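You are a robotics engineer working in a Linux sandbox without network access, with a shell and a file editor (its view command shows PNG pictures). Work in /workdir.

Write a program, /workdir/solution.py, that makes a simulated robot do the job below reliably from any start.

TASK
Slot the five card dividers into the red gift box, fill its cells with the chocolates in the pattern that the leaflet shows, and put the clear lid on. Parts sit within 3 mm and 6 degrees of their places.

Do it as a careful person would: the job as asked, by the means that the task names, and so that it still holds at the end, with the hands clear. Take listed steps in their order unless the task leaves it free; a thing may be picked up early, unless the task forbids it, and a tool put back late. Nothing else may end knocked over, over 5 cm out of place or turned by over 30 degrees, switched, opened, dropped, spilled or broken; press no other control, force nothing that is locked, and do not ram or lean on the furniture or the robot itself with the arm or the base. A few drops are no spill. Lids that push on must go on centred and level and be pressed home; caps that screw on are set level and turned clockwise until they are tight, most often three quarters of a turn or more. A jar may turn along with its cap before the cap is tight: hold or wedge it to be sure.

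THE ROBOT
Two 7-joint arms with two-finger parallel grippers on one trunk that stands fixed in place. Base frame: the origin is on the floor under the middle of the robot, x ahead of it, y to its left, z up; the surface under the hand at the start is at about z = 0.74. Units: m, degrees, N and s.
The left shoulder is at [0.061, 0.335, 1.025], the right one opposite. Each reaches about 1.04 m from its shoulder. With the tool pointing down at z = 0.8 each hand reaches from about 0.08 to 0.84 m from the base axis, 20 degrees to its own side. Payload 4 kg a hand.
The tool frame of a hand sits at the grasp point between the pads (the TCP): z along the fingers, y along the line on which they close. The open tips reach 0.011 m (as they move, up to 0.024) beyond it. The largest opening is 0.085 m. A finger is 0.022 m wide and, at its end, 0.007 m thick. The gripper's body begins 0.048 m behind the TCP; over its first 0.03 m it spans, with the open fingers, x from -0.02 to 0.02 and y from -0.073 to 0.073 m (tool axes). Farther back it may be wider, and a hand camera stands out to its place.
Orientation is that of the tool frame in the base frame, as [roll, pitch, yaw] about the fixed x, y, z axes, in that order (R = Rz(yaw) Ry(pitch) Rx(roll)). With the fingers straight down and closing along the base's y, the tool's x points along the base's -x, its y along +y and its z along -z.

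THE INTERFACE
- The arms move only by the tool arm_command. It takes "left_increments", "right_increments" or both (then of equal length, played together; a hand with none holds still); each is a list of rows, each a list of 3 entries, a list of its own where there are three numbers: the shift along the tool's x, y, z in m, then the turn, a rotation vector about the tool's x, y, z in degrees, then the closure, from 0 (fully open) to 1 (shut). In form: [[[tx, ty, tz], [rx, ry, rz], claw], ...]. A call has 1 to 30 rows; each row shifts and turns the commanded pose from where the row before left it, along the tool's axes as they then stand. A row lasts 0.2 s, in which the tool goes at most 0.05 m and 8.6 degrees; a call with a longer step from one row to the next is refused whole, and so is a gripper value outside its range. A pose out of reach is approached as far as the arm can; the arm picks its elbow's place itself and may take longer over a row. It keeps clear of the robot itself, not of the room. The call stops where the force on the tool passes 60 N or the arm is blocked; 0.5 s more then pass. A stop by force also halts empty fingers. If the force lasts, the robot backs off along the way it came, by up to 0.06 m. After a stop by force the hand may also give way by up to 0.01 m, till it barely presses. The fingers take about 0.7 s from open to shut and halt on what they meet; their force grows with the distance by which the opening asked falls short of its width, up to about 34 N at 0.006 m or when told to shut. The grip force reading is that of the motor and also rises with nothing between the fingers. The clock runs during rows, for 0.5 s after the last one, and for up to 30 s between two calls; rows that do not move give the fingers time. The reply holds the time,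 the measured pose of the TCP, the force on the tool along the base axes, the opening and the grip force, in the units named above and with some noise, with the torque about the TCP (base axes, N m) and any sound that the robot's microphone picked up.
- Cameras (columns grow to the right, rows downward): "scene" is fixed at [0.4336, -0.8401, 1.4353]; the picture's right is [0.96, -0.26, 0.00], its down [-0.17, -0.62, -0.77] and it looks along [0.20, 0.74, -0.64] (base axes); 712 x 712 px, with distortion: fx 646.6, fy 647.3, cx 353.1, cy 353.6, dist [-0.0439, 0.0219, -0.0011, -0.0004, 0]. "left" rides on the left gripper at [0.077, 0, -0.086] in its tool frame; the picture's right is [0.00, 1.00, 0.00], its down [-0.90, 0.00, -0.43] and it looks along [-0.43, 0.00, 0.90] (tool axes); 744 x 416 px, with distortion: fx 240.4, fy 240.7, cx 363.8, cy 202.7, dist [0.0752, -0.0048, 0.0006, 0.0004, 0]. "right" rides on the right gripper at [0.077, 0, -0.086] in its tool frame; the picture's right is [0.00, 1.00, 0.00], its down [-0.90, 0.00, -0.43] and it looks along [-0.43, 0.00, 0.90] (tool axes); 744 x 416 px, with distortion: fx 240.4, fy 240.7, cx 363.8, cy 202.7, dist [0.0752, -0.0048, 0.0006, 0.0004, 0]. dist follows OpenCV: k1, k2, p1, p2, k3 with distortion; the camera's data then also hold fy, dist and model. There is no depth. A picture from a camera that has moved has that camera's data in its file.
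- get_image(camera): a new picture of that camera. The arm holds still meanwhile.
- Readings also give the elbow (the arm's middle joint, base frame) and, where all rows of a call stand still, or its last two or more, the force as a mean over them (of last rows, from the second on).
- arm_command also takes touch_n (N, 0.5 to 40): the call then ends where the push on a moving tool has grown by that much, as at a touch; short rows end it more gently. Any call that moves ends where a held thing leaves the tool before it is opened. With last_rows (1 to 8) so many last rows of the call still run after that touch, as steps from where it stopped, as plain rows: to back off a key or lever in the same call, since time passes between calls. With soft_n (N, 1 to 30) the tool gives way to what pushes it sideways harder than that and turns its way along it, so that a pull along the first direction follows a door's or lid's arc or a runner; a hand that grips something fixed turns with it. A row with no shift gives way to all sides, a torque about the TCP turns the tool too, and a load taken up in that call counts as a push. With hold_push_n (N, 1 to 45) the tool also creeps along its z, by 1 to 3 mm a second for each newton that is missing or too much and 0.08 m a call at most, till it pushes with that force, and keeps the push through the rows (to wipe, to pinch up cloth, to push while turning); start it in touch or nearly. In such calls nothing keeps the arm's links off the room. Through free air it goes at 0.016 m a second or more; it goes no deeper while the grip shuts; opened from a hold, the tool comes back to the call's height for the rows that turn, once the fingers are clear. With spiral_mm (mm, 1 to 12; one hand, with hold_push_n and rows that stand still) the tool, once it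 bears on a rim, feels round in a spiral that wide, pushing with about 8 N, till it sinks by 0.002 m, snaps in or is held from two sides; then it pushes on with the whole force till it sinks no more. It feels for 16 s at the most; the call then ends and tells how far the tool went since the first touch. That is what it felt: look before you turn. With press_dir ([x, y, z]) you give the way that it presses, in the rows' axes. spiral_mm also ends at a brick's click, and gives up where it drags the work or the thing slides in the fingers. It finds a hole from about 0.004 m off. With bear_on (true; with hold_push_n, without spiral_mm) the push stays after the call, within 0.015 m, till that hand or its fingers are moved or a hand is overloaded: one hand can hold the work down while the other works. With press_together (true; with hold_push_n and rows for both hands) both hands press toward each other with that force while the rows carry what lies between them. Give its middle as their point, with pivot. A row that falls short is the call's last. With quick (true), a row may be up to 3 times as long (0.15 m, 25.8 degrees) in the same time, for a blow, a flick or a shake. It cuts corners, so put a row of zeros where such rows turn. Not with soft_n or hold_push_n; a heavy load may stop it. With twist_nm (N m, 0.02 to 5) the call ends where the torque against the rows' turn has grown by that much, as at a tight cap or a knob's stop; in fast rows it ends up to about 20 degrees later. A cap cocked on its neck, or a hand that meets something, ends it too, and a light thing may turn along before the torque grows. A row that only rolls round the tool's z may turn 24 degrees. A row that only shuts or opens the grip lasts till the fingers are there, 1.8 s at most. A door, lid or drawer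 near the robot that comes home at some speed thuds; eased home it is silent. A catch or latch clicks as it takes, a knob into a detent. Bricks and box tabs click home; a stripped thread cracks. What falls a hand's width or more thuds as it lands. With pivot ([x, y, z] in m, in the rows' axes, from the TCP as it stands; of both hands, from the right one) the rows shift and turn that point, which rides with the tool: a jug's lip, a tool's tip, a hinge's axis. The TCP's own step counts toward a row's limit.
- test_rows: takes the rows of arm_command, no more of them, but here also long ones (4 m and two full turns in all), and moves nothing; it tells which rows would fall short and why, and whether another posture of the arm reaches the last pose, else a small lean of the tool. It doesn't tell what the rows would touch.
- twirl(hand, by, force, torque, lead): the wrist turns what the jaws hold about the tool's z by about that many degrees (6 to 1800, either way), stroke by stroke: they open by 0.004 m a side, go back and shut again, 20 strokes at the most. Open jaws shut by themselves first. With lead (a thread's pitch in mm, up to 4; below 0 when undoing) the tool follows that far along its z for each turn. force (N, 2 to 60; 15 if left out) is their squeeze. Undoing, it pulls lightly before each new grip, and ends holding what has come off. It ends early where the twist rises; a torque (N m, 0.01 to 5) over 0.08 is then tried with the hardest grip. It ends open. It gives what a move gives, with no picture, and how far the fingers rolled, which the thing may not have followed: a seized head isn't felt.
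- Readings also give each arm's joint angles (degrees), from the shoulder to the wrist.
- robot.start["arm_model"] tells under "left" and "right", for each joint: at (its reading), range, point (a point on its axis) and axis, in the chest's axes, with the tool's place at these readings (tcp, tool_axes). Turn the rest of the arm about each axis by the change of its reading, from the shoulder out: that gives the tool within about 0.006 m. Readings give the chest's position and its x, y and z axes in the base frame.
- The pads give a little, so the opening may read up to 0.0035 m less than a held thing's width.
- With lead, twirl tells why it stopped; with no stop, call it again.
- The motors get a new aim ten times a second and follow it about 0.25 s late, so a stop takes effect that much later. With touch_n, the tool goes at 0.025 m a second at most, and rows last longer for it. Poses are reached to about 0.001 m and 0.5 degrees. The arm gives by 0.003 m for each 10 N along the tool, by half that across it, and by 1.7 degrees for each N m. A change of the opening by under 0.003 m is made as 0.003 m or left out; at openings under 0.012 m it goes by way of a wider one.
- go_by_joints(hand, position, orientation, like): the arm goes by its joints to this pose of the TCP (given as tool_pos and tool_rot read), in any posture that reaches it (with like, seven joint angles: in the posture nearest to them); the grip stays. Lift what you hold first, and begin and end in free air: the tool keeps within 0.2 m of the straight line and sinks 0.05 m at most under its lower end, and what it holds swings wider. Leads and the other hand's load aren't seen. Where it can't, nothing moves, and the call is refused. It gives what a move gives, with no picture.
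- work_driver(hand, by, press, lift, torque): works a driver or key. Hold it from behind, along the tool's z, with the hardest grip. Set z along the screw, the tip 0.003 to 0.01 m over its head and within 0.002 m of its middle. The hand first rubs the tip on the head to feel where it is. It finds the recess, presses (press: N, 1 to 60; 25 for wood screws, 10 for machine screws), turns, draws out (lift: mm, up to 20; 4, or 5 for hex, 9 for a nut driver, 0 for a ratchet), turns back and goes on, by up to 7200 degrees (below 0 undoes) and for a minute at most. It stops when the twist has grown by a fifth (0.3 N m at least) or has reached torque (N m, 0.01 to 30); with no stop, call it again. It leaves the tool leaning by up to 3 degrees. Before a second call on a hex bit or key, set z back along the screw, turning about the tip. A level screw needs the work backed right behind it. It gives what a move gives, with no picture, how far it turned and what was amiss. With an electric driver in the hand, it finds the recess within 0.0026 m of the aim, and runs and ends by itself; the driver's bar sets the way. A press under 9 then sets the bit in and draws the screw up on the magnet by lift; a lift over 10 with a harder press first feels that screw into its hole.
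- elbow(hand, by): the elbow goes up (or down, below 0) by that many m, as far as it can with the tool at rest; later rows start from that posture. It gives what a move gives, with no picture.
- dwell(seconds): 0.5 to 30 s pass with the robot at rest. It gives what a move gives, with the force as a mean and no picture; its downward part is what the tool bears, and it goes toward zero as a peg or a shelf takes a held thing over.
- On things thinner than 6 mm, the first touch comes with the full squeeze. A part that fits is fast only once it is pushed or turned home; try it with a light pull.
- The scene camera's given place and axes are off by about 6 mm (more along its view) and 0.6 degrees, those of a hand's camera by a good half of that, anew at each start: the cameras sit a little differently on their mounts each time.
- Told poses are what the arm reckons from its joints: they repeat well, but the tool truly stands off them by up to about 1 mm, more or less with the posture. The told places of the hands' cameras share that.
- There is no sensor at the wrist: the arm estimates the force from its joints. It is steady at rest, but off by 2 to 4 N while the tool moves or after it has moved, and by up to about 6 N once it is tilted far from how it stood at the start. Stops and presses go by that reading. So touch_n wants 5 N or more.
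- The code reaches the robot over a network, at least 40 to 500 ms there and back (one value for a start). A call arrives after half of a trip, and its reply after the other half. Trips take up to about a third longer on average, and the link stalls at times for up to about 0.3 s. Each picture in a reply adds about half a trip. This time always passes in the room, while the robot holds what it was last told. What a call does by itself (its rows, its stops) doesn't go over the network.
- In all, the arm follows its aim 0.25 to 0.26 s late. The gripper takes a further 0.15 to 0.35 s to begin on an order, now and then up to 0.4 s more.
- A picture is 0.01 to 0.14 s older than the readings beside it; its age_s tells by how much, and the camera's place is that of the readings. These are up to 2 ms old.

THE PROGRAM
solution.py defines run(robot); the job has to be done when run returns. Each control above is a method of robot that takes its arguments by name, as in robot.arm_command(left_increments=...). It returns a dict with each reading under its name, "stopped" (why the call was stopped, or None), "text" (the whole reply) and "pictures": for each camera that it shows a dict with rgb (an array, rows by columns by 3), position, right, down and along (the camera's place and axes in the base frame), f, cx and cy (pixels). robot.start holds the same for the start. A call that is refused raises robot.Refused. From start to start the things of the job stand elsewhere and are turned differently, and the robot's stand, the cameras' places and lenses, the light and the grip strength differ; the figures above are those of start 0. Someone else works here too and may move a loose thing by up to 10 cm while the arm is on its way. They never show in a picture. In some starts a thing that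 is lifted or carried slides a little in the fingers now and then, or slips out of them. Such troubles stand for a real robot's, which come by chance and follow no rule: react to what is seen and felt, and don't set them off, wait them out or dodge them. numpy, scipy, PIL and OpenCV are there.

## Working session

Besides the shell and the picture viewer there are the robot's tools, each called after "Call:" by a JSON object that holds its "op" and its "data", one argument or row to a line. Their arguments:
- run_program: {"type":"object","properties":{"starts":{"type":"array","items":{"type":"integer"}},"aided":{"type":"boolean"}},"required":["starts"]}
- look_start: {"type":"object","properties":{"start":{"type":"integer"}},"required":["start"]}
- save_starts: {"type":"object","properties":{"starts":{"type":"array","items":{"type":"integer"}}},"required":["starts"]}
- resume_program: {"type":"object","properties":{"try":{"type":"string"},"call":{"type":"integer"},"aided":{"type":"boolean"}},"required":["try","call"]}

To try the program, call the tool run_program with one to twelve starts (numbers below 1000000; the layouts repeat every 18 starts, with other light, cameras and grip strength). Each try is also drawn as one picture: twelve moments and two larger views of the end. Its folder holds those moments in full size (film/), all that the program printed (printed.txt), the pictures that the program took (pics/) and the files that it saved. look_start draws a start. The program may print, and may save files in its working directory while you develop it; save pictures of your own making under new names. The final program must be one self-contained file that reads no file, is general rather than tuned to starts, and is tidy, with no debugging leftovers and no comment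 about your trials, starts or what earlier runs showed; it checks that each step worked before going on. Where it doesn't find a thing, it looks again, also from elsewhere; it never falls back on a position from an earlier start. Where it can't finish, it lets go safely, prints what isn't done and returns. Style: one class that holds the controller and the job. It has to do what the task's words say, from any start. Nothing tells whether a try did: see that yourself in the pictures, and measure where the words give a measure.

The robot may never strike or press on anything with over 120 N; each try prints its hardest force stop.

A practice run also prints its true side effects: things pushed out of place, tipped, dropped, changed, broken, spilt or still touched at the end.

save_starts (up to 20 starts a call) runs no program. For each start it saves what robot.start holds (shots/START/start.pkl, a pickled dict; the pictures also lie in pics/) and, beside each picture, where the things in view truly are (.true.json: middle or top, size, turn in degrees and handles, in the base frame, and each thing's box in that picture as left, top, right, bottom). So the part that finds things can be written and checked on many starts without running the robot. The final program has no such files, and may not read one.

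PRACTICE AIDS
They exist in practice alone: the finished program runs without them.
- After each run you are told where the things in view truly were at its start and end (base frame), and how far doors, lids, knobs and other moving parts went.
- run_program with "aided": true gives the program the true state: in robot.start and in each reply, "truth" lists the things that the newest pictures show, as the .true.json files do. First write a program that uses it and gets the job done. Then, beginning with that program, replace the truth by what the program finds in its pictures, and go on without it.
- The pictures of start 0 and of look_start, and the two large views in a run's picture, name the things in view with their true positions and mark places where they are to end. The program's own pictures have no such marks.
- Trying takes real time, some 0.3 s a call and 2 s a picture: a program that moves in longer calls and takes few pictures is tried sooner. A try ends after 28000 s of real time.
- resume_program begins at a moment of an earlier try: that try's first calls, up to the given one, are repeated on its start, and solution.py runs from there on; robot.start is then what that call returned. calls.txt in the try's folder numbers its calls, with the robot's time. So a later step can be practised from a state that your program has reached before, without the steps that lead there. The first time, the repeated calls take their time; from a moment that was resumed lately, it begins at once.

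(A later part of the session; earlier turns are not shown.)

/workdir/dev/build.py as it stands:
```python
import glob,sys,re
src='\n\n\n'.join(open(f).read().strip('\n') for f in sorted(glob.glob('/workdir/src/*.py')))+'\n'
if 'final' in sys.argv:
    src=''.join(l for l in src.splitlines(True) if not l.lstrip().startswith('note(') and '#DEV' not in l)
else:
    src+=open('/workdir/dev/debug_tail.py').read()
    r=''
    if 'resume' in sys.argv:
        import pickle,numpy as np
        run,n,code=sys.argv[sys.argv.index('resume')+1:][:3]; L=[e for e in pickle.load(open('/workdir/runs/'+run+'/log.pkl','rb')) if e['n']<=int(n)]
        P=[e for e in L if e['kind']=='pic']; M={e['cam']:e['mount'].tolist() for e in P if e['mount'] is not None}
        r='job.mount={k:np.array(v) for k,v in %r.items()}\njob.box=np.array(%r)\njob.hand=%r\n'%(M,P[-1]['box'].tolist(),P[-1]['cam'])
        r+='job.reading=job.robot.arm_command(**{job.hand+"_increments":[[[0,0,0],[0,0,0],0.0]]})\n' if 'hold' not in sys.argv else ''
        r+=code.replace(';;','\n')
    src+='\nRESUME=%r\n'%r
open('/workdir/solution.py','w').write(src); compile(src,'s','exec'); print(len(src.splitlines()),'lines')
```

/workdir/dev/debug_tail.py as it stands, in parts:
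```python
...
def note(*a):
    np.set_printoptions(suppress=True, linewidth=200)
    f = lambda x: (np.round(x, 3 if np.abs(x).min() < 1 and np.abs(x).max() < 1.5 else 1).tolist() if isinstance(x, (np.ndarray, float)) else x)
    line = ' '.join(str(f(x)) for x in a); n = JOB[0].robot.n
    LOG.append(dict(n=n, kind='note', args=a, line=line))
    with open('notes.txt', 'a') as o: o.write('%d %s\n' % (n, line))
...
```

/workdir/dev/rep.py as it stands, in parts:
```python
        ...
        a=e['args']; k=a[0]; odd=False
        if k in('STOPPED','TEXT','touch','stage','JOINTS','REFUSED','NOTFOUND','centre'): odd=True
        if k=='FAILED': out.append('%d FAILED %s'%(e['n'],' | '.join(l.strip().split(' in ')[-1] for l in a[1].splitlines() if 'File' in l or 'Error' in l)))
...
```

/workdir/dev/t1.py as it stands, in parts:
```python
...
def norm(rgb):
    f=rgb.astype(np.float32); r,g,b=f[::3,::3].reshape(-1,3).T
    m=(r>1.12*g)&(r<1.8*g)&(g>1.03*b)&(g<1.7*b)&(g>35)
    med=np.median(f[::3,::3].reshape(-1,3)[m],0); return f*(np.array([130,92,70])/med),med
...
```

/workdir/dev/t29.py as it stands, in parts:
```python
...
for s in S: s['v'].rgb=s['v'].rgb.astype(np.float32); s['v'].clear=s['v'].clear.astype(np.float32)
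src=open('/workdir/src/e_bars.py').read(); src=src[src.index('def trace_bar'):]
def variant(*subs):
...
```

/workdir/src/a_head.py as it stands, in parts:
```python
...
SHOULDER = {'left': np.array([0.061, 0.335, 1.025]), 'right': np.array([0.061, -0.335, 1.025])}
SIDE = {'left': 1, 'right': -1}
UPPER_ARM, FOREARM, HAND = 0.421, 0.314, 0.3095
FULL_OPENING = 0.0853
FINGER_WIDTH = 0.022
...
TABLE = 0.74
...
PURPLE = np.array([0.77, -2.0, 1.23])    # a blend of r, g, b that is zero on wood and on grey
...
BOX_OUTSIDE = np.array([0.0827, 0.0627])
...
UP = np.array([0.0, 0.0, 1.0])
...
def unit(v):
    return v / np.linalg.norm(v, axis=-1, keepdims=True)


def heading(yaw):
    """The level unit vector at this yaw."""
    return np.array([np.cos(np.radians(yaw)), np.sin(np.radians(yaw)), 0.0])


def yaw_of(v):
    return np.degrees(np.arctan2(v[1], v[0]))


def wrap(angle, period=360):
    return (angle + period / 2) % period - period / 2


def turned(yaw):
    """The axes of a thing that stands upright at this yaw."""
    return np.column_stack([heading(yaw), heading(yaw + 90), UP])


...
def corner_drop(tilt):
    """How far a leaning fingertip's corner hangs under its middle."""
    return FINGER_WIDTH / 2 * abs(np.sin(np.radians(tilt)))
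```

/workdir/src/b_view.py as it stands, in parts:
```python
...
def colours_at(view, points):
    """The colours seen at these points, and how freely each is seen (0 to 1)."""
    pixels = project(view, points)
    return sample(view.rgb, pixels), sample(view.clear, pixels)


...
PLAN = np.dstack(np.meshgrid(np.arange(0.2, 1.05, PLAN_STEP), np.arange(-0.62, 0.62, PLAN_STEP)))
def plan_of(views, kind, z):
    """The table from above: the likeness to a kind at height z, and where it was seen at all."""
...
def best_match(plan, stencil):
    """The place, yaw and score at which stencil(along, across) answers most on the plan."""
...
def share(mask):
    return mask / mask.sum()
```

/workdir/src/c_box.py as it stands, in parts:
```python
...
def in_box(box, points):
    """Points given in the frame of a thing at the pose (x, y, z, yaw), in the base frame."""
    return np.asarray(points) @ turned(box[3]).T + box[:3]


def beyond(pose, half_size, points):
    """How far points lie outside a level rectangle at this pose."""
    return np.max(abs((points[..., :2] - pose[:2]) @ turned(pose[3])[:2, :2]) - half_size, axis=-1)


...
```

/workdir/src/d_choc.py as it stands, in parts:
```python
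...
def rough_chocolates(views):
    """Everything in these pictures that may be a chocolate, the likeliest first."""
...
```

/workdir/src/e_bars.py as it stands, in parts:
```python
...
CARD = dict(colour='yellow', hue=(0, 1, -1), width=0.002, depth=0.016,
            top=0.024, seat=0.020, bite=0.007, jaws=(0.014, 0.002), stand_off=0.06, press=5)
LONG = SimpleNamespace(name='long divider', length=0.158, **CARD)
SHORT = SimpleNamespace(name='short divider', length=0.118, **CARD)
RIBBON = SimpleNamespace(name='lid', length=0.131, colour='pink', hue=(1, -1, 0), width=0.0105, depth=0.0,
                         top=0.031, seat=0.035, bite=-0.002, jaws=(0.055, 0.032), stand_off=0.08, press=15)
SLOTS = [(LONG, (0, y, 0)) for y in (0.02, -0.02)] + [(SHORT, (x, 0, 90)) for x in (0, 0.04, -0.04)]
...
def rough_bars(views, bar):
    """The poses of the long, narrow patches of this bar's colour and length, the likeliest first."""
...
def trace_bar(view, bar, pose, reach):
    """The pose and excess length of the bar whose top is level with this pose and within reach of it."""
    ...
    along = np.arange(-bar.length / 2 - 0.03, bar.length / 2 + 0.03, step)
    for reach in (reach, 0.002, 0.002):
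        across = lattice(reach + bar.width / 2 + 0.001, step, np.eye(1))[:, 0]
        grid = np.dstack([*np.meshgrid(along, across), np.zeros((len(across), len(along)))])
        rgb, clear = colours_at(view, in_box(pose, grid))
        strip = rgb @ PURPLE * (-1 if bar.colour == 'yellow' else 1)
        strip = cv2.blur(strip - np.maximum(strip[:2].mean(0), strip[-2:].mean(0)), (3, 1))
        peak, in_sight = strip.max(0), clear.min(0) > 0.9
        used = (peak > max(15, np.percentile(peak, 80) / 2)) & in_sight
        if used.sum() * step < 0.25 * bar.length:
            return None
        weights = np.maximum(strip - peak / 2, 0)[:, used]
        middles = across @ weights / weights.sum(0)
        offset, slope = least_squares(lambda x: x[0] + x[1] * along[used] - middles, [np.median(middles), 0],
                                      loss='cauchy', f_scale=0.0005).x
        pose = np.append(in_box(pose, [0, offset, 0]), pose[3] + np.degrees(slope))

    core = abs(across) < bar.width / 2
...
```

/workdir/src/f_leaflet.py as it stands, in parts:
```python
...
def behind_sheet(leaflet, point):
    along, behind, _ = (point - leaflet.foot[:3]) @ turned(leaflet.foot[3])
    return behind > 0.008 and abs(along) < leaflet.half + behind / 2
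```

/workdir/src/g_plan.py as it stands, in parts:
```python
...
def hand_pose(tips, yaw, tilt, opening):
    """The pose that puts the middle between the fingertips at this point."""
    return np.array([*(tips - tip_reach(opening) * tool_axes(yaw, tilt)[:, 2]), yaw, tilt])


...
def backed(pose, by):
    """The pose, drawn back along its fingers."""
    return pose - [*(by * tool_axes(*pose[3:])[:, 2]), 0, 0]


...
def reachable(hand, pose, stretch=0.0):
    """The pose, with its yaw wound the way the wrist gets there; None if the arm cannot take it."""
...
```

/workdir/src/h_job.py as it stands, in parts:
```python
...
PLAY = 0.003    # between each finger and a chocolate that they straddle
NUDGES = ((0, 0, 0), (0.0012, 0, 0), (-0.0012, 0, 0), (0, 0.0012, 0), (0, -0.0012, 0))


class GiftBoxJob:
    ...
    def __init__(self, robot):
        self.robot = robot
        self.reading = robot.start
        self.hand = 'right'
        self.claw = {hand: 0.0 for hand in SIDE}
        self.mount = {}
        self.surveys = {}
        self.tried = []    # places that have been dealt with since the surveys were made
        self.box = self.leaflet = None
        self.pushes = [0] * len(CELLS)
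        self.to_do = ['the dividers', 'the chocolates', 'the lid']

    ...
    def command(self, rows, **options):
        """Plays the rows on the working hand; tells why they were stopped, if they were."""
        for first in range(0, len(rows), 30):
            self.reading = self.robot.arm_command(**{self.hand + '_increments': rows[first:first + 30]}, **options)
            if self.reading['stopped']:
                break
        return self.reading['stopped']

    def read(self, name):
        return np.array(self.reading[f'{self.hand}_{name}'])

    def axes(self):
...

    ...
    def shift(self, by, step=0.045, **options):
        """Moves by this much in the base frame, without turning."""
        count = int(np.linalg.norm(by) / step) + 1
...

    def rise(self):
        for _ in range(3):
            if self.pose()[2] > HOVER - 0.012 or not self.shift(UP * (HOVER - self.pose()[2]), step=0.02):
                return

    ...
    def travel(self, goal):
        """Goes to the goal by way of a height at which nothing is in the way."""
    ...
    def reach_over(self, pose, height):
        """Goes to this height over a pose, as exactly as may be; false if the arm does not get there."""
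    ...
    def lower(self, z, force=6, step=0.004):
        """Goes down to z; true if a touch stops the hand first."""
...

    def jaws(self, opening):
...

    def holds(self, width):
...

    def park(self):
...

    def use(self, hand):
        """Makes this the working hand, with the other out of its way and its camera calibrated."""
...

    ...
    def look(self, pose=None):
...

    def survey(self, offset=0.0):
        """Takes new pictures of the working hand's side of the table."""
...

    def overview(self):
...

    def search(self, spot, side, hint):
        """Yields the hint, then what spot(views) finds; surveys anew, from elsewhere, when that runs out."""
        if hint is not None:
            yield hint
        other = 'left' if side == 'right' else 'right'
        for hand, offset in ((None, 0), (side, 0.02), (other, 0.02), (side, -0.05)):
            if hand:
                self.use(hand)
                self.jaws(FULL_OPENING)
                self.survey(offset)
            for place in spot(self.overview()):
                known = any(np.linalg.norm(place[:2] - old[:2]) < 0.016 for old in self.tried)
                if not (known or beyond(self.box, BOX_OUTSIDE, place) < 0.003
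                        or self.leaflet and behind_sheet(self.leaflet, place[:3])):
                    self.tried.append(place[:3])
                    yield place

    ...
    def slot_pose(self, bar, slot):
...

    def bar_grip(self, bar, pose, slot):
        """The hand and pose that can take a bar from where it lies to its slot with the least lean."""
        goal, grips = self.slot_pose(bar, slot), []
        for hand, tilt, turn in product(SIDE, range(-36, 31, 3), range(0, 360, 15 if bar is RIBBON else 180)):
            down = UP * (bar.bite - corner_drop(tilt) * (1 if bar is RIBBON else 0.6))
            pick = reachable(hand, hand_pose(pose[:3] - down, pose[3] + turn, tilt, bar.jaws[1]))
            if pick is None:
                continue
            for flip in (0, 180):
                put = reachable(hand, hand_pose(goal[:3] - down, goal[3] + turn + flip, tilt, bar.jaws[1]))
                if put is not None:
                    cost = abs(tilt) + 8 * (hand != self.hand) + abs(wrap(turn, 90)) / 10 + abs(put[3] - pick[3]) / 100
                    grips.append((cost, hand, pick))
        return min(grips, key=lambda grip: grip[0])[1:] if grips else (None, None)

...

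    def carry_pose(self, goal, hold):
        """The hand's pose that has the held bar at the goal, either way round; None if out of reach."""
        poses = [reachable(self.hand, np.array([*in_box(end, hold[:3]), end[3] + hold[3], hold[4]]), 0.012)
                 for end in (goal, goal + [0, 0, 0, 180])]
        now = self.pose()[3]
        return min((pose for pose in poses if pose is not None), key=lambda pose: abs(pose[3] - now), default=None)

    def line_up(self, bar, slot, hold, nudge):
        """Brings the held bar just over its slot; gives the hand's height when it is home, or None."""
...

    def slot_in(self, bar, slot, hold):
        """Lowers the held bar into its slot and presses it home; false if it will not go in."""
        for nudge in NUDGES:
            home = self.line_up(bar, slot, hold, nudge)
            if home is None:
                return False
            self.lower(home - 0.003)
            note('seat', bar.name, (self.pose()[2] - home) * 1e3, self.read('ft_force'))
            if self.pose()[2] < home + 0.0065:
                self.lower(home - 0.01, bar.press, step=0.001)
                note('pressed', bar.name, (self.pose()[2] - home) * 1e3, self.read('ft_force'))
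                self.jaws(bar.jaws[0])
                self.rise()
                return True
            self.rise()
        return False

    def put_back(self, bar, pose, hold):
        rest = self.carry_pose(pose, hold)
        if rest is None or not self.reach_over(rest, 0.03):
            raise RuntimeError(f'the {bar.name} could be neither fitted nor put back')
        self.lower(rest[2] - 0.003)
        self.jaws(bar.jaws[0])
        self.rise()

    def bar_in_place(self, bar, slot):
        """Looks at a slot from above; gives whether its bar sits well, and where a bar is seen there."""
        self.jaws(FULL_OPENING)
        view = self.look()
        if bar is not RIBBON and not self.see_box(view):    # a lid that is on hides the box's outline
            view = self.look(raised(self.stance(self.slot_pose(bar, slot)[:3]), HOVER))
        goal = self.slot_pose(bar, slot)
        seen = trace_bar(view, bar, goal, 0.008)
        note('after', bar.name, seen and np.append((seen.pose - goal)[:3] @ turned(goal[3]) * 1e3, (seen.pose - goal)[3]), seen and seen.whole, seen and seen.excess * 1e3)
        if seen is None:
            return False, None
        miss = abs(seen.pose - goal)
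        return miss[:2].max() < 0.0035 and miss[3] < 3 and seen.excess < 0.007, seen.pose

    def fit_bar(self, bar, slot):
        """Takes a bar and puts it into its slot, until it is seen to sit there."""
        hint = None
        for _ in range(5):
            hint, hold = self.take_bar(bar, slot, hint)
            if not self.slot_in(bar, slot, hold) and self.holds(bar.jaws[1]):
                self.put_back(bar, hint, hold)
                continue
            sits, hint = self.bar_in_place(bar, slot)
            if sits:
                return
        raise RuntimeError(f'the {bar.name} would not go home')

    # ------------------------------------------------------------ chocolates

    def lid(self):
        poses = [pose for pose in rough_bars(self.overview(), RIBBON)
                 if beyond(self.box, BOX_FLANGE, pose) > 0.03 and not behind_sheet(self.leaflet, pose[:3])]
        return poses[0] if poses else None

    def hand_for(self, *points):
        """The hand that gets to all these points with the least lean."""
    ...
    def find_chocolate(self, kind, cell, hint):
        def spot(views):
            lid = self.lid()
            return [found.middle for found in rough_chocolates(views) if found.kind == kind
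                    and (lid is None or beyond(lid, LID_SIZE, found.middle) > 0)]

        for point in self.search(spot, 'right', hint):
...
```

```bash
cd /workdir; cp -r src src_bak2; python - <<'E'
p='src/e_bars.py'; s=open(p).read()
s=s.replace("max(15, np.percentile(peak, 80) / 2)","max(12, np.percentile([0, *peak[in_sight]], 80) / 2.5)").replace("0.25 * bar.length","0.2 * bar.length")
s=s.replace("length=0.158, **CARD)","length=0.158, notches=(-0.04, 0, 0.04), notches_up=True, **CARD)").replace("length=0.118, **CARD)","length=0.118, notches=(-0.02, 0.02), notches_up=False, **CARD)")
s=s.rstrip('\n')+'''


def rough_fallen(views, bar):
    """Yields the poses of the patches that look like this divider lying flat, the likeliest first."""
    def stencil(along, across):
        beside, in_line = along < bar.length / 2 - 0.004, across < 0.006
        return (share(beside & in_line) - share(beside & (abs(across - 0.014) < 0.003)) / 2
                - share(in_line & (abs(along - bar.length / 2 - 0.012) < 0.004)) / 2)
    plan = plan_of(views, bar.colour, TABLE + 0.01)[0]
    for _ in range(4):
        (x, y, yaw), score = best_match(plan, stencil)
        if score < 0.3:
            return
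        pose = np.array([x, y, TABLE + 0.01, yaw])
        yield pose
        plan[beyond(pose, [bar.length / 2, 0.01], PLAN) < 0] = 0


def crossing(views, points):
    """Where the views' rays through their points come closest."""
    rays = [unit(point - view.eye) for view, point in zip(views, points)]
    squares = [np.eye(3) - np.outer(ray, ray) for ray in rays]
    return np.linalg.solve(sum(squares), sum(square @ point for square, point in zip(squares, points)))


def fit_fallen(views, bar, pose):
    """A divider that lies flat, from two pictures: its middle, its line and the way to its top edge."""
    flat = SimpleNamespace(**{**vars(bar), 'width': bar.depth, 'depth': 0.0})
    for reach in (0.008, 0.004):
        traces = [trace_bar(view, flat, pose, reach) for view in views]
        if not all(traces):
            return None
        ends = [crossing(views, [in_box(seen.pose, [s, 0, 0]) for seen in traces]) for s in (-0.05, 0.05)]
        along = unit(ends[1] - ends[0])
        pose = np.append(np.mean(ends, axis=0), yaw_of(along))
    if min(abs(seen.excess) for seen in traces) > 0.018 or not -0.006 < pose[2] - TABLE < 0.045:
        return None
    side, dips = heading(pose[3] + 90), []
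    stretches = pose[:3] + np.add.outer(bar.notches, np.arange(-16, 17) * 0.0004)[..., None] * along
    for edge in (side, -side):
        colours = np.concatenate([colours_at(view, stretches + 0.005 * edge)[0] for view in views])
        dips.append(np.median(np.ptp(colours @ PURPLE, axis=1)))
    return SimpleNamespace(middle=pose[:3], along=along, top=side if (dips[0] > dips[1]) == bar.notches_up else -side, dips=dips)
'''
open(p,'w').write(s)

p='src/a_head.py'; s=open(p).read()
s=s.replace("SIDE = {'left': 1, 'right': -1}\n","SIDE = {'left': 1, 'right': -1}\nOTHER = {'left': 'right', 'right': 'left'}\n")
open(p,'w').write(s)

p='src/h_job.py'; s=open(p).read()
s=s.replace("NUDGES = ((0, 0, 0), (0.0012, 0, 0), (-0.0012, 0, 0), (0, 0.0012, 0), (0, -0.0012, 0))\n","MEETING = (0.47, 0.0, 0.90)    # where one hand passes a divider to the other\n")
s=s.replace("        self.box = self.leaflet = None\n","        self.box = self.leaflet = None\n        self.rest = None    # where the last divider or the lid was taken from\n")
s=s.replace("        other = 'left' if side == 'right' else 'right'\n","").replace("(other, 0.02)","(OTHER[side], 0.02)")
s=s.replace('''    def rise(self):''','''    def turn_to(self, axes):
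        """Turns the hand on the spot, by the shortest way."""
        for _ in range(2):
            turn = Rotation.from_matrix(self.axes().T @ axes).as_rotvec(degrees=True)
            count = int(np.linalg.norm(turn) / 8) + 1
            self.command([[[0, 0, 0], (turn / count).tolist(), self.claw[self.hand]]] * count)

    def rise(self):''')
s=s.replace('''                if not (known or beyond(self.box, BOX_OUTSIDE, place) < 0.003
                        or self.leaflet and behind_sheet(self.leaflet, place[:3])):''','''                if not (known or self.leaflet and behind_sheet(self.leaflet, place[:3])):''')
s=s.replace('''            return [found.middle for found in rough_chocolates(views) if found.kind == kind
                    and (lid''','''            return [found.middle for found in rough_chocolates(views) if found.kind == kind
                    and beyond(self.box, BOX_OUTSIDE, found.middle) > 0.003
                    and (lid''')
a=s.index("    def bar_grip(self"); b=s.index("    def carry_pose(self")
s=s[:a]+'''    def bar_grip(self, bar, pose, slot, hands=tuple(SIDE)):
        """The hand and pose that can take a bar from where it stands to its slot with the least lean."""
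        goal, grips = self.slot_pose(bar, slot), []
        for hand, tilt, turn in product(hands, range(-36, 31, 3), range(0, 360, 15 if bar is RIBBON else 180)):
            down = UP * (bar.bite - corner_drop(tilt) * (1 if bar is RIBBON else 0.6))
            pick = reachable(hand, hand_pose(pose[:3] - down, pose[3] + turn, tilt, bar.jaws[1]))
            if pick is None:
                continue
            for flip in (0, 180):
                put = reachable(hand, hand_pose(goal[:3] - down, goal[3] + turn + flip, tilt, bar.jaws[1]))
                if put is not None:
                    cost = abs(tilt) + 8 * (hand != self.hand) + abs(wrap(turn, 90)) / 10 + abs(put[3] - pick[3]) / 100
                    grips.append((cost, hand, pick))
        return min(grips, key=lambda grip: grip[0])[1:] if grips else (None, None)

    def take_bar(self, bar, slot, hint):
        """Finds a bar and grips it; gives the hand's pose in the bar's frame, or None."""
        def spot(views):
            return [pose for pose in rough_bars(views, bar) if bar is RIBBON or beyond(self.box, BOX_OUTSIDE, pose) > 0]

        for pose in self.search(spot, 'left', hint):
            for reach in (0.012, 0.005, 0.005, 0.005):
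                hand, grip = self.bar_grip(bar, pose, slot)
                if hand is None:
                    break
                self.use(hand)
                self.jaws(FULL_OPENING)
                view = self.look(backed(grip, bar.stand_off))
                seen = trace_bar(view, bar, pose, reach)
                note('lying', bar.name, seen and seen.pose * [1e3, 1e3, 1e3, 1], seen and seen.whole, seen and seen.excess * 1e3)
                if not seen or seen.whole and abs(seen.excess) > 0.027:
                    break
                if seen.whole and abs(seen.excess) > 0.007:    # it is higher or lower than was thought
                    seen.pose[:3] += (view.eye - seen.pose[:3]) * seen.excess / (bar.length + seen.excess)
                moved, pose = np.linalg.norm((seen.pose - pose)[:3]), seen.pose
                if moved < 0.004 and (hold := self.grip_bar(bar, pose, slot, bar.jaws[0])) is not None:
                    self.rest = pose
                    return hold
        return None if bar is RIBBON else self.take_fallen(bar, slot)

    def grip_bar(self, bar, pose, slot, opening):
        """Closes on the bar at this pose; gives the hand's pose in the bar's frame, or None."""
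        grip = self.bar_grip(bar, pose, slot, [self.hand])[1]
        if grip is None:
            return None
        self.jaws(opening)
        if self.reach_over(grip, 0.025) and self.lower(grip[2]):
            note('touch', (self.pose()[2] - grip[2]) * 1e3)
            self.shift(UP * 0.002)
        if self.pose()[2] < grip[2] + 0.005:
            self.jaws(0)
            note('bite', bar.name, self.read('opening') * 1e3, grip)
            if self.holds(bar.jaws[1]):
                return np.append((self.pose()[:3] - pose[:3]) @ turned(pose[3]), self.pose()[3:] - [pose[3], 0])
            self.jaws(opening)
        self.shift(UP * 0.06)
        return None

    def edge_grips(self, bar, slot, middle, along):
        """The hands and poses that take a fallen divider by its edges, near an end, for the other hand."""
        grips = []
        for hand, way in product(SIDE, (along, -along)):
            tips = middle - way * (bar.length / 2 - 0.014) - UP * 0.004
            poses = [reachable(hand, hand_pose(tips, yaw_of(way), tilt, bar.depth))
                     for tilt in sorted(range(-30, 31, 3), key=abs)]
            if self.bar_grip(bar, np.array([*MEETING, 0]), slot, [OTHER[hand]])[0]:
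                grips += [(hand, pose) for pose in poses if pose is not None][:1]
        return sorted(grips, key=lambda grip: abs(grip[1][4]))

    def take_fallen(self, bar, slot):
        """Gets a divider that has fallen flat upright into a hand; gives the hand's pose in its frame, or None."""
        for pose in rough_fallen(self.overview(), bar):
            for hand, grip in self.edge_grips(bar, slot, pose[:3], heading(pose[3]))[:1]:
                self.use(hand)
                self.jaws(FULL_OPENING)
                over = backed(grip + [*(0.03 * heading(grip[3])), 0, 0], 0.08)
                views = [self.look(over + [*(side * heading(grip[3] + 90)), 0, 0]) for side in (0.03, -0.03)]
                near = (found for found in rough_fallen(views, bar) if np.linalg.norm((found - pose)[:2]) < 0.03)
                card = fit_fallen(views, bar, next(near, pose))
                note('fallen', pose, card and card.middle * 1e3, card and card.along, card and card.top, card and np.array(card.dips))
                for hand, grip in self.edge_grips(bar, slot, card.middle, card.along) if card else []:
                    self.use(hand)
                    self.jaws(bar.depth + 0.008)
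                    if self.reach_over(grip, 0.025) and self.lower(grip[2], step=0.002) is not None and self.pose()[2] < grip[2] + 0.007:
                        self.jaws(bar.depth - 0.004)
                        note('edges', (self.pose()[2] - grip[2]) * 1e3, self.read('opening') * 1e3, self.read('grasp_force'), grip)
                        if self.holds(bar.depth):
                            return self.hand_over(bar, slot, card)
                        self.jaws(bar.depth + 0.008)
                    self.rise()
        return None

    def hand_over(self, bar, slot, card):
        """Turns the divider that is held by its edges upright, and takes it with the other hand."""
        giver, pick, hold = self.hand, self.pose(), None
        middle, along = np.array([card.middle - pick[:3], card.along]) @ self.axes()
        self.travel(reachable(giver, np.array([*MEETING, 180 * (card.top @ self.axes()[:, 1] * SIDE[giver] > 0), 0])))
        upright = self.axes()
        self.turn_to(Rotation.from_euler('x', -90 * SIDE[giver], degrees=True).as_matrix() @ upright)
        if self.holds(bar.depth):
            top = self.read('tool_pos') + self.axes() @ middle + UP * bar.depth / 2
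            pose, self.hand = np.append(top, yaw_of(self.axes() @ along)), OTHER[giver]
            note('meeting', pose, self.reading[giver + '_joint angles'])
            hold = self.grip_bar(bar, pose, slot, 0.03)
            if hold is None:
                self.park()
            self.hand = giver
        if hold is None:
            self.turn_to(upright)
            if self.holds(bar.depth) and self.reach_over(pick, 0.025):
                self.lower(pick[2])
            self.jaws(bar.depth + 0.008)
            self.rise()
            return None
        self.jaws(0.035)
        self.shift(-0.18 * self.axes()[:, 2])
        self.turn_to(upright)
        self.use(OTHER[giver])
        return hold

'''+s[b:]
a=s.index("    def slot_in(self"); b=s.index("    def bar_in_place(self")
s=s[:a]+'''    def slot_in(self, bar, slot, hold):
        """Lowers the held bar into its slot and presses it home; false if it will not go in."""
        for aside in (0, 0.0012, -0.0012):
            home = self.line_up(bar, slot, hold, (0, aside, 0))
            if home is None:
                return False
            for slide in (0, 0.002, -0.004):    # an end that has come down on the rim is eased off it
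                if slide:
                    self.shift(UP * 0.006)
                    self.shift(slide * heading(self.slot_pose(bar, slot)[3]), step=0.002)
                self.lower(home - 0.003)
                note('seat', bar.name, (self.pose()[2] - home) * 1e3, self.read('ft_force'))
                if self.pose()[2] < home + 0.0065:
                    self.lower(home - 0.01, bar.press, step=0.001)
                    note('pressed', bar.name, (self.pose()[2] - home) * 1e3, self.read('ft_force'))
                    self.jaws(bar.jaws[0])
                    self.rise()
                    return True
            self.rise()
        return False

    def put_back(self, bar, hold):
        rest = None if self.rest is None else self.carry_pose(self.rest, hold)
        if rest is None or not self.reach_over(rest, 0.03):
            raise RuntimeError(f'the {bar.name} could be neither fitted nor put back')
        self.lower(rest[2] - 0.003)
        self.jaws(bar.jaws[0])
        self.rise()

'''+s[b:]
a=s.index("    def fit_bar(self"); b=s.index("    # ------------------------------------------------------------ chocolates")
s=s[:a]+'''    def fit_bar(self, bar, slot):
        """Takes a bar and puts it into its slot, until it is seen to sit there."""
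        hint = None
        for _ in range(6):
            hold, hint = self.take_bar(bar, slot, hint), None
            if hold is None:
                continue
            if not self.slot_in(bar, slot, hold) and self.holds(bar.jaws[1]):
                self.put_back(bar, hold)
                hint = self.rest
                continue
            sits, hint = self.bar_in_place(bar, slot)
            if sits:
                return
        raise RuntimeError(f'the {bar.name} could not be fitted')

'''+s[b:]
open(p,'w').write(s)
p='dev/rep.py'; s=open(p).read()
s=s.replace("'NOTFOUND','centre')","'NOTFOUND','centre','fallen','edges','meeting')")
open(p,'w').write(s)
E
cat > /tmp/x.py <<'E'
job.survey(); job.use('right'); job.fit_bar(*SLOTS[1])
E
python dev/build.py resume 023_start36 53 "$(cat /tmp/x.py)"
```

```text
1554 lines
```

Call:
{"op": "resume_program", "data": {
  "try": "runs/023_start36",
  "call": 53,
  "aided": true
}}

```text
start 36: the program ran to its end; ended at 240 s after 83 calls; force stops 0; side effects: none; picture: runs/025_start36/film.png
truly, at the start (base frame, m): red gift box middle [0.578, 0.036, 0.751], turned 180.0 degrees; long card divider middle [0.621, 0.327, 0.756], turned -98.0 degrees; long card divider middle [0.558, 0.336, 0.756], turned -98.0 degrees; short card divider middle [0.494, 0.344, 0.756], turned -98.0 degrees; short card divider middle [0.526, 0.34, 0.756], turned -98.0 degrees; short card divider middle [0.589, 0.331, 0.756], turned -98.0 degrees; dark chocolate middle [0.464, -0.36, 0.752], turned 159.0 degrees; dark chocolate middle [0.599, -0.319, 0.764], turned 15.0 degrees; dark chocolate middle [0.741, -0.057, 0.752], turned 70.0 degrees; dark chocolate middle [0.636, -0.22, 0.764], turned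 30.0 degrees; raspberry chocolate middle [0.659, -0.368, 0.751], turned -161.0 degrees; raspberry chocolate middle [0.739, -0.319, 0.751], turned -47.0 degrees; raspberry chocolate middle [0.602, -0.398, 0.751], turned 58.0 degrees; raspberry chocolate middle [0.521, -0.313, 0.763], turned -77.0 degrees; white truffle middle [0.759, -0.172, 0.752], turned -136.0 degrees; white truffle middle [0.537, -0.409, 0.752], turned -176.0 degrees
truly, at the end (base frame, m): red gift box middle [0.579, 0.036, 0.751], turned 180.0 degrees; long card divider middle [0.579, 0.016, 0.752], turned 0.0 degrees; long card divider middle [0.579, 0.056, 0.752], turned 180.0 degrees; short card divider middle [0.493, 0.344, 0.756], turned -98.0 degrees; short card divider middle [0.525, 0.34, 0.756], turned -98.0 degrees; short card divider middle [0.587, 0.332, 0.756], turned -98.0 degrees; dark chocolate middle [0.464, -0.36, 0.752], turned 159.0 degrees; dark chocolate middle [0.599, -0.319, 0.764], turned 15.0 degrees; dark chocolate middle [0.741, -0.057, 0.752], turned 70.0 degrees; dark chocolate middle [0.636, -0.22, 0.764], turned 30.0 degrees; raspberry chocolate middle [0.659, -0.368, 0.751], turned -161.0 degrees; raspberry chocolate middle [0.739, -0.319, 0.751], turned -47.0 degrees; raspberry chocolate middle [0.602, -0.398, 0.751], turned 58.0 degrees; raspberry chocolate middle [0.521, -0.313, 0.763], turned -77.0 degrees; white truffle middle [0.759, -0.172, 0.752], turned -136.0 degrees; white truffle middle [0.537, -0.409, 0.752], turned -176.0 degrees
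```

```bash
cd /workdir; cut -c1-200 runs/025_start36/notes.txt | head -50
```

```text
23 lying long divider None None None
31 lying long divider None None None
47 lying long divider None None None
51 fallen [0.6, 0.3, 0.8, 84.0] [612.6, 327.9, 756.5] [0.138, 0.99, 0.004] [-0.99, 0.138, 0.0] [52.7, 4.2]
59 edges -0.64 16.1 16.6 [0.6, 0.3, 0.8, 82.1, 0.0]
63 meeting [0.4, -0.0, 0.9, 179.2] [-30.1, 80.1, -50.3, 108.6, -65.2, 42.4, 73.5]
69 bite long divider 2.4 [0.4, -0.0, 0.9, -180.8, 0.0]
77 held long divider [0.823, 0.171, 0.0, -0.388] True 2.5
78 seat long divider 0.545 [0.8, -0.5, 6.0]
79 pressed long divider 0.545 [0.9, -0.3, 2.2]
83 after long divider [-0.2, -0.56, 0.0, -0.01] True 4.2
83 END t=240 cpu=5
```

```bash
cd /workdir && wc -l src/*.py && ls runs | tail -20 && cat src/a_head.py src/b_view.py src/c_box.py
```

```text
   71 src/a_head.py
  137 src/b_view.py
  110 src/c_box.py
  175 src/d_choc.py
  116 src/e_bars.py
   65 src/f_leaflet.py
   93 src/g_plan.py
  729 src/h_job.py
 1496 total
019_start3
020_start0
020_start1
020_start13
020_start2
021_start0
022_start18
022_start19
022_start20
022_start22
022_start31
022_start32
023_start36
023_start40
023_start44
023_start47
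023_start49
023_start50
024_start36
025_start36
"""Fills a gift box: five card dividers, twelve chocolates as on the leaflet, and the lid."""
from contextlib import suppress
from itertools import product
from types import SimpleNamespace

import cv2
import numpy as np
from scipy.ndimage import gaussian_filter1d
from scipy.optimize import least_squares
from scipy.spatial.transform import Rotation

# The robot. Lengths are in metres and angles in degrees throughout.
SHOULDER = {'left': np.array([0.061, 0.335, 1.025]), 'right': np.array([0.061, -0.335, 1.025])}
SIDE = {'left': 1, 'right': -1}
OTHER = {'left': 'right', 'right': 'left'}
UPPER_ARM, FOREARM, HAND = 0.421, 0.314, 0.3095
FULL_OPENING = 0.0853
FINGER_WIDTH = 0.022

# The things. Heights count from the table.
TABLE = 0.74
SLAB, CLUTTER = 0.012, 0.038    # the marble slab, and the tallest thing that lies about
TABLE_RGB = np.array([127.0, 100.0, 83.0])
PURPLE = np.array([0.77, -2.0, 1.23])    # a blend of r, g, b that is zero on wood and on grey
BOX_INSIDE = np.array([0.080, 0.060])
BOX_OUTSIDE = np.array([0.0827, 0.0627])
BOX_FLANGE = np.array([0.0905, 0.0705])
BOX_FLOOR, BOX_RIM = 0.004, 0.022
CELLS = np.array([(x, y, BOX_FLOOR) for y in (0.04, 0, -0.04) for x in (-0.06, -0.02, 0.02, 0.06)])
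UP = np.array([0.0, 0.0, 1.0])


# ---------------------------------------------------------------- geometry

def unit(v):
    return v / np.linalg.norm(v, axis=-1, keepdims=True)


def heading(yaw):
    """The level unit vector at this yaw."""
    return np.array([np.cos(np.radians(yaw)), np.sin(np.radians(yaw)), 0.0])


def yaw_of(v):
    return np.degrees(np.arctan2(v[1], v[0]))


def wrap(angle, period=360):
    return (angle + period / 2) % period - period / 2


def turned(yaw):
    """The axes of a thing that stands upright at this yaw."""
    return np.column_stack([heading(yaw), heading(yaw + 90), UP])


def tool_axes(yaw, tilt=0.0):
    """Fingers down, the camera behind them looking toward yaw; tilt swings the tips that way."""
    c, s = np.cos(np.radians(tilt)), np.sin(np.radians(tilt))
    return turned(yaw) @ np.array([[-c, 0, s], [0, 1, 0], [-s, 0, -c]])


def tip_reach(opening):
    """How far the fingertips stand beyond the tool point."""
    return np.interp(opening, [0.017, 0.029, 0.038, 0.051, 0.068, 0.085],
                     [0.0242, 0.0237, 0.0227, 0.0205, 0.0167, 0.0106])


def corner_drop(tilt):
    """How far a leaning fingertip's corner hangs under its middle."""
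    return FINGER_WIDTH / 2 * abs(np.sin(np.radians(tilt)))
# ---------------------------------------------------------------- pictures

def make_view(picture, tool_pos, tool_rot, opening, mount):
    """A picture, levelled on the table's colour, with its camera and the pixels the hand hides."""
    rgb = picture['rgb'].astype(np.float32)
    coarse = rgb[::3, ::3].reshape(-1, 3)
    r, g, b = coarse.T
    wood = (r > 1.12 * g) & (r < 1.6 * g) & (g > 1.03 * b) & (g < 1.6 * b) & (g > 35)
    if wood.sum() > 500:
        rgb *= (TABLE_RGB / np.median(coarse[wood], axis=0)).astype(np.float32)
    axes = np.column_stack([picture['right'], picture['down'], picture['along']])
    view = SimpleNamespace(
        rgb=rgb, told=(np.array(picture['position']), Rotation.from_matrix(axes).as_matrix()),
        focal=np.array([picture['f'], picture.get('fy', picture['f'])]),
        centre=np.array([picture['cx'], picture['cy']]),
        dist=np.array(picture.get('dist', np.zeros(5)), float))
    set_mount(view, mount)

    view.clear = np.ones(rgb.shape[:2], np.float32)
    tip, gap = tip_reach(opening), opening / 2
    parts = [[(0.016, -0.022, 0.022, -0.053), (0.034, -0.036, 0.036, -0.069)]]
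    for side in (-1, 1):
        pad = (0.011, side * gap, side * (gap + 0.008), tip)
        heel = (0.012, side * gap, side * (gap + 0.016), tip - 0.038)
        joint = (0.016, side * (gap + 0.002), side * (gap + 0.028), tip - 0.046)
        root = (0.020, side * 0.011, side * (gap / 4 + 0.055), -0.068)
        parts += [[pad, heel], [joint, root]]
    for part in parts:
        corners = [(sign * x, y, z) for x, *ys, z in part for y in ys for sign in (-1, 1)]
        pixels = project(view, np.array(corners) @ tool_rot.T + tool_pos)
        cv2.fillConvexPoly(view.clear, cv2.convexHull(np.int32(np.round(pixels))), 0)
    return view


def set_mount(view, mount):
    """Corrects the told camera pose by a shift and a rotation vector in the camera's axes."""
    position, axes = view.told
    view.eye = position + axes @ mount[:3]
    view.axes = axes @ Rotation.from_rotvec(mount[3:]).as_matrix()


def project(view, points):
    q = (points - view.eye) @ view.axes
    depth = np.maximum(q[..., 2], 1e-3)
    x, y = q[..., 0] / depth, q[..., 1] / depth
    r2 = np.minimum(x * x + y * y, 4.0)
    k1, k2, p1, p2, k3 = view.dist
    bend = 1 + r2 * (k1 + r2 * (k2 + r2 * k3))
    bent = np.stack([x * bend + 2 * p1 * x * y + p2 * (r2 + 2 * x * x),
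                     y * bend + 2 * p2 * x * y + p1 * (r2 + 2 * y * y)], axis=-1)
    return np.clip(bent * view.focal + view.centre, -2e4, 2e4)


def on_level(view, pixels, z):
    """Where the rays through these pixels meet the level plane at z."""
    (fx, fy), (cx, cy) = view.focal, view.centre
    matrix = np.array([[fx, 0, cx], [0, fy, cy], [0, 0, 1]])
    flat = cv2.undistortPoints(np.reshape(pixels, (-1, 1, 2)).astype(float), matrix, view.dist)[:, 0]
    rays = np.column_stack([flat, np.ones(len(flat))]) @ view.axes.T
    return view.eye + rays * ((z - view.eye[2]) / np.minimum(rays[:, 2:], -1e-3))


def sample(image, pixels):
    grid = pixels.reshape(len(pixels), -1, 2).astype(np.float32)
    values = cv2.remap(image, grid[..., 0], grid[..., 1], cv2.INTER_LINEAR)
    return values.reshape(pixels.shape[:-1] + image.shape[2:])


def colours_at(view, points):
    """The colours seen at these points, and how freely each is seen (0 to 1)."""
    pixels = project(view, points)
    return sample(view.rgb, pixels), sample(view.clear, pixels)


def ramp(x, none, full):
    return np.clip((x - none) / (full - none), 0, 1)


def likeness(rgb, kind):
    """How much each colour is that of this kind of thing, from 0 to 1."""
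    r, g, b = np.moveaxis(rgb + 3, -1, 0)
    warm, blue = np.log(r / g), np.log(b / g)
    purple = warm + 1.26 * blue    # zero on wood and on grey, below zero on yellow
    if kind == 'red':
        return ramp(purple, 0.16, 0.36) * ramp(r, 25, 40)
    if kind == 'pink':
        return ramp(purple, 0.22, 0.5) * ramp(r, 55, 85)
    if kind == 'berry':
        return ramp(warm, 0.8, 1.15)
    if kind == 'gold':
        return ramp(purple, -0.3, -0.8) * ramp(r, 30, 50)
    if kind == 'yellow':
        return ramp(rgb @ PURPLE, -8, -32)
    if kind == 'white':
        return ramp(purple, -0.04, -0.13) * ramp(warm, 0.2, 0.13) * ramp(g, 80, 130) * ramp(purple, -0.55, -0.35)
    if kind == 'dark':
        return ramp(g, 78, 50) * ramp(purple, 0.45, 0.3) * ramp(purple, -0.6, -0.3)
    if kind == 'pale':
        return ramp(warm, 0.2, 0.1) * ramp(g, 110, 150) * ramp(purple, -0.45, -0.3)
    if kind == 'marble':
        return ramp(abs(purple), 0.12, 0.06) * ramp(warm, 0.12, 0.06) * ramp(g, 60, 80)
    return ramp(abs(purple), 0.16, 0.09) * ramp(warm, 0.05, 0.12) * ramp(g, 38, 55) * ramp(g, 190, 160)


PLAN_STEP = 0.002
PLAN = np.dstack(np.meshgrid(np.arange(0.2, 1.05, PLAN_STEP), np.arange(-0.62, 0.62, PLAN_STEP)))


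def plan_of(views, kind, z):
    """The table from above: the likeness to a kind at height z, and where it was seen at all."""
    points = np.dstack([PLAN, np.full(PLAN.shape[:2], z)])
    total, weight = 0, 0
    for view in views:
        rgb, clear = colours_at(view, points)
        steep = clear * ramp(unit(view.eye - points)[..., 2], 0.42, 1.0) ** 2
        total, weight = total + steep * likeness(rgb, kind), weight + steep
    return np.float32(total / np.maximum(weight, 1e-6)), np.float32(weight > 1e-4)


def best_match(plan, stencil):
    """The place, yaw and score at which stencil(along, across) answers most on the plan."""
    span = np.arange(-55, 56) * PLAN_STEP
    grid = np.dstack(np.meshgrid(span, span))
    found = []
    for yaw in range(0, 180, 4):
        along, across = np.moveaxis(abs(grid @ turned(yaw)[:2, :2]), -1, 0)
        answer = cv2.filter2D(plan, -1, np.float32(stencil(along, across)), borderType=cv2.BORDER_CONSTANT)
        _, score, _, (col, row) = cv2.minMaxLoc(answer)
        found.append((score, *PLAN[row, col], yaw))
    score, *pose = max(found)
    return np.array(pose), score


def share(mask):
    return mask / mask.sum()


# ---------------------------------------------------------------- the box

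def in_box(box, points):
    """Points given in the frame of a thing at the pose (x, y, z, yaw), in the base frame."""
    return np.asarray(points) @ turned(box[3]).T + box[:3]


def beyond(pose, half_size, points):
    """How far points lie outside a level rectangle at this pose."""
    return np.max(abs((points[..., :2] - pose[:2]) @ turned(pose[3])[:2, :2]) - half_size, axis=-1)


def rough_box(views):
    def stencil(along, across):
        out = np.maximum(along - BOX_INSIDE[0], across - BOX_INSIDE[1])
        return (share(abs(out - 0.005) < 0.005) - share(abs(out + 0.016) < 0.004) / 2
                - share(abs(out - 0.024) < 0.004) / 2)
    (x, y, yaw), score = best_match(plan_of(views, 'red', TABLE + 0.008)[0], stencil)
    return np.array([x, y, TABLE, yaw]) if score > 0.33 else None


def box_outline(view, box, with_rim):
    """Points on the box's outline, and on the inside of its rim, with the way into the red."""
    eye = (view.eye - box[:3]) @ turned(box[3])
    points, ways = [], []
    for axis, sign in product((0, 1), (-1, 1)):
        out = np.eye(3)[axis] * sign
        far, wall = eye @ out, BOX_OUTSIDE[axis]
        shadow = wall + (wall - far) * (BOX_RIM - BOX_FLOOR) / (eye[2] - BOX_RIM)
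        if shadow > BOX_FLANGE[axis]:
            borders = [(BOX_OUTSIDE, BOX_RIM, -1)]
        else:
            borders = [(BOX_FLANGE, BOX_FLOOR, -1)]
        for size, height, way in borders + [(BOX_INSIDE, BOX_RIM, 1)] * with_rim:
            for along in np.linspace(-0.9, 0.9, 28) * size[1 - axis]:
                points.append(out * size[axis] + np.eye(3)[1 - axis] * along + UP * height)
                ways.append(out * way)
    return np.array(points), np.array(ways)


def box_edges(view, box, reach):
    """Finds those borders within reach pixels: their points, pixels and normals."""
    points, ways = box_outline(view, box, with_rim=reach <= 3)
    seen = project(view, in_box(box, points))
    tangent = unit(project(view, in_box(box, points + 1e-3 * np.cross(ways, UP))) - seen + 1e-9)
    normal = tangent[:, ::-1] * [1, -1]
    normal *= np.sign(np.sum(normal * (project(view, in_box(box, points + 1e-3 * ways)) - seen), 1))[:, None]
    steps = np.arange(-reach - 2.5, reach + 2.6, 0.5)
    pixels = (seen[:, None, None] + normal[:, None, None] * steps[:, None, None]
              + tangent[:, None, None] * np.arange(-2, 3)[:, None])
    rgb, clear = sample(view.rgb, pixels).mean(2), sample(view.clear, pixels).min(2)

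    purple = rgb @ PURPLE
    rise = purple[:, 4:] - purple[:, :-4]
    outermost = ramp(purple[:, :-4], 45, 15) if reach > 3 else 1
    at = np.argmax((rise * outermost)[:, 3:-3], axis=1) + 3
    rows, near = np.arange(len(points)), np.arange(-3, 4)
    peak = rise[rows[:, None], at[:, None] + near]
    peak = np.maximum(peak - 0.5 * peak[:, 3:4], 0) + 1e-9
    offset = steps[at + 2] + peak @ (near * 0.5) / peak.sum(1) + 0.45    # blur widens the narrow rim
    good = ((rise[rows, at] > 8) & (purple[rows, at + 5] > 10)
            & (clear[rows, at - 3] > 0.9) & (clear[rows, at + 5] > 0.9))
    in_sight = (sample(view.clear, seen[:, None]) > 0.9).sum()
    return points[good], (seen + normal * offset[:, None])[good], normal[good], in_sight


def fit_outlines(views, x, scale, poses, prior, reaches):
    """Fits x so that the boxes poses(x), one a view, lie on their edges. None if they will not."""
    def misses(x):
        return np.concatenate([np.sum((project(view, in_box(box, points)) - pixels) * normals, 1)
                               for view, box, (points, pixels, normals, _) in zip(views, poses(x), edges)])

    def cost(x):
        miss = misses(x) / (reach / 5)
        return np.concatenate([0.4 * miss / (1 + miss ** 2) ** 0.27, prior(x)])

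    for reach in reaches:
        edges = [box_edges(view, box, reach) for view, box in zip(views, poses(x))]
        if min(len(e[0]) for e in edges) < 20:
            return None
        x = least_squares(cost, x, x_scale=scale, max_nfev=15).x
    agreed = abs(misses(x)) < 1.0
    on_ends = np.concatenate([abs(e[0][:, 0]) > BOX_INSIDE[0] - 1e-6 for e in edges])
    enough = agreed.sum() > 0.4 * sum(e[3] for e in edges)
    level = abs(x[2] - TABLE) < 0.0022
    return x if enough and level and min(agreed[on_ends].sum(), agreed[~on_ends].sum()) >= 8 else None


def fit_box(view, box, reaches=(12, 6, 3, 2)):
    """The box's pose as this picture shows it, or None if it is not near the given one."""
    return fit_outlines([view], np.array([*box[:2], TABLE, box[3]]), [1e-3, 1e-3, 1e-3, 0.5],
                        lambda x: [x], lambda x: (x[2:3] - TABLE) / 0.001, reaches)


def fit_mount(views, box):
    """The box's pose and the camera's mount, from pictures at different turns of the hand."""
    scale = np.array([1e-3, 1e-3, 1e-4, 0.5] + [4e-3] * 3 + [6e-3] * 3 + [6e-4] * 3 * len(views))
    start = np.concatenate([box, np.zeros(len(scale) - 4)])
    start[2] = TABLE
    weight = np.where(np.isin(np.arange(len(scale)), (0, 1, 3)), 0, 1 / scale)

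    def poses(x):
        for view in views:
            set_mount(view, x[4:10])
        return [x[:4] + [*play, 0] for play in x[10:].reshape(-1, 3)]

    x = fit_outlines(views, start, scale, poses, lambda x: (x - start) * weight, (20, 12, 6, 3, 2))
    return (None, None) if x is None else (x[:4], x[4:10])
```

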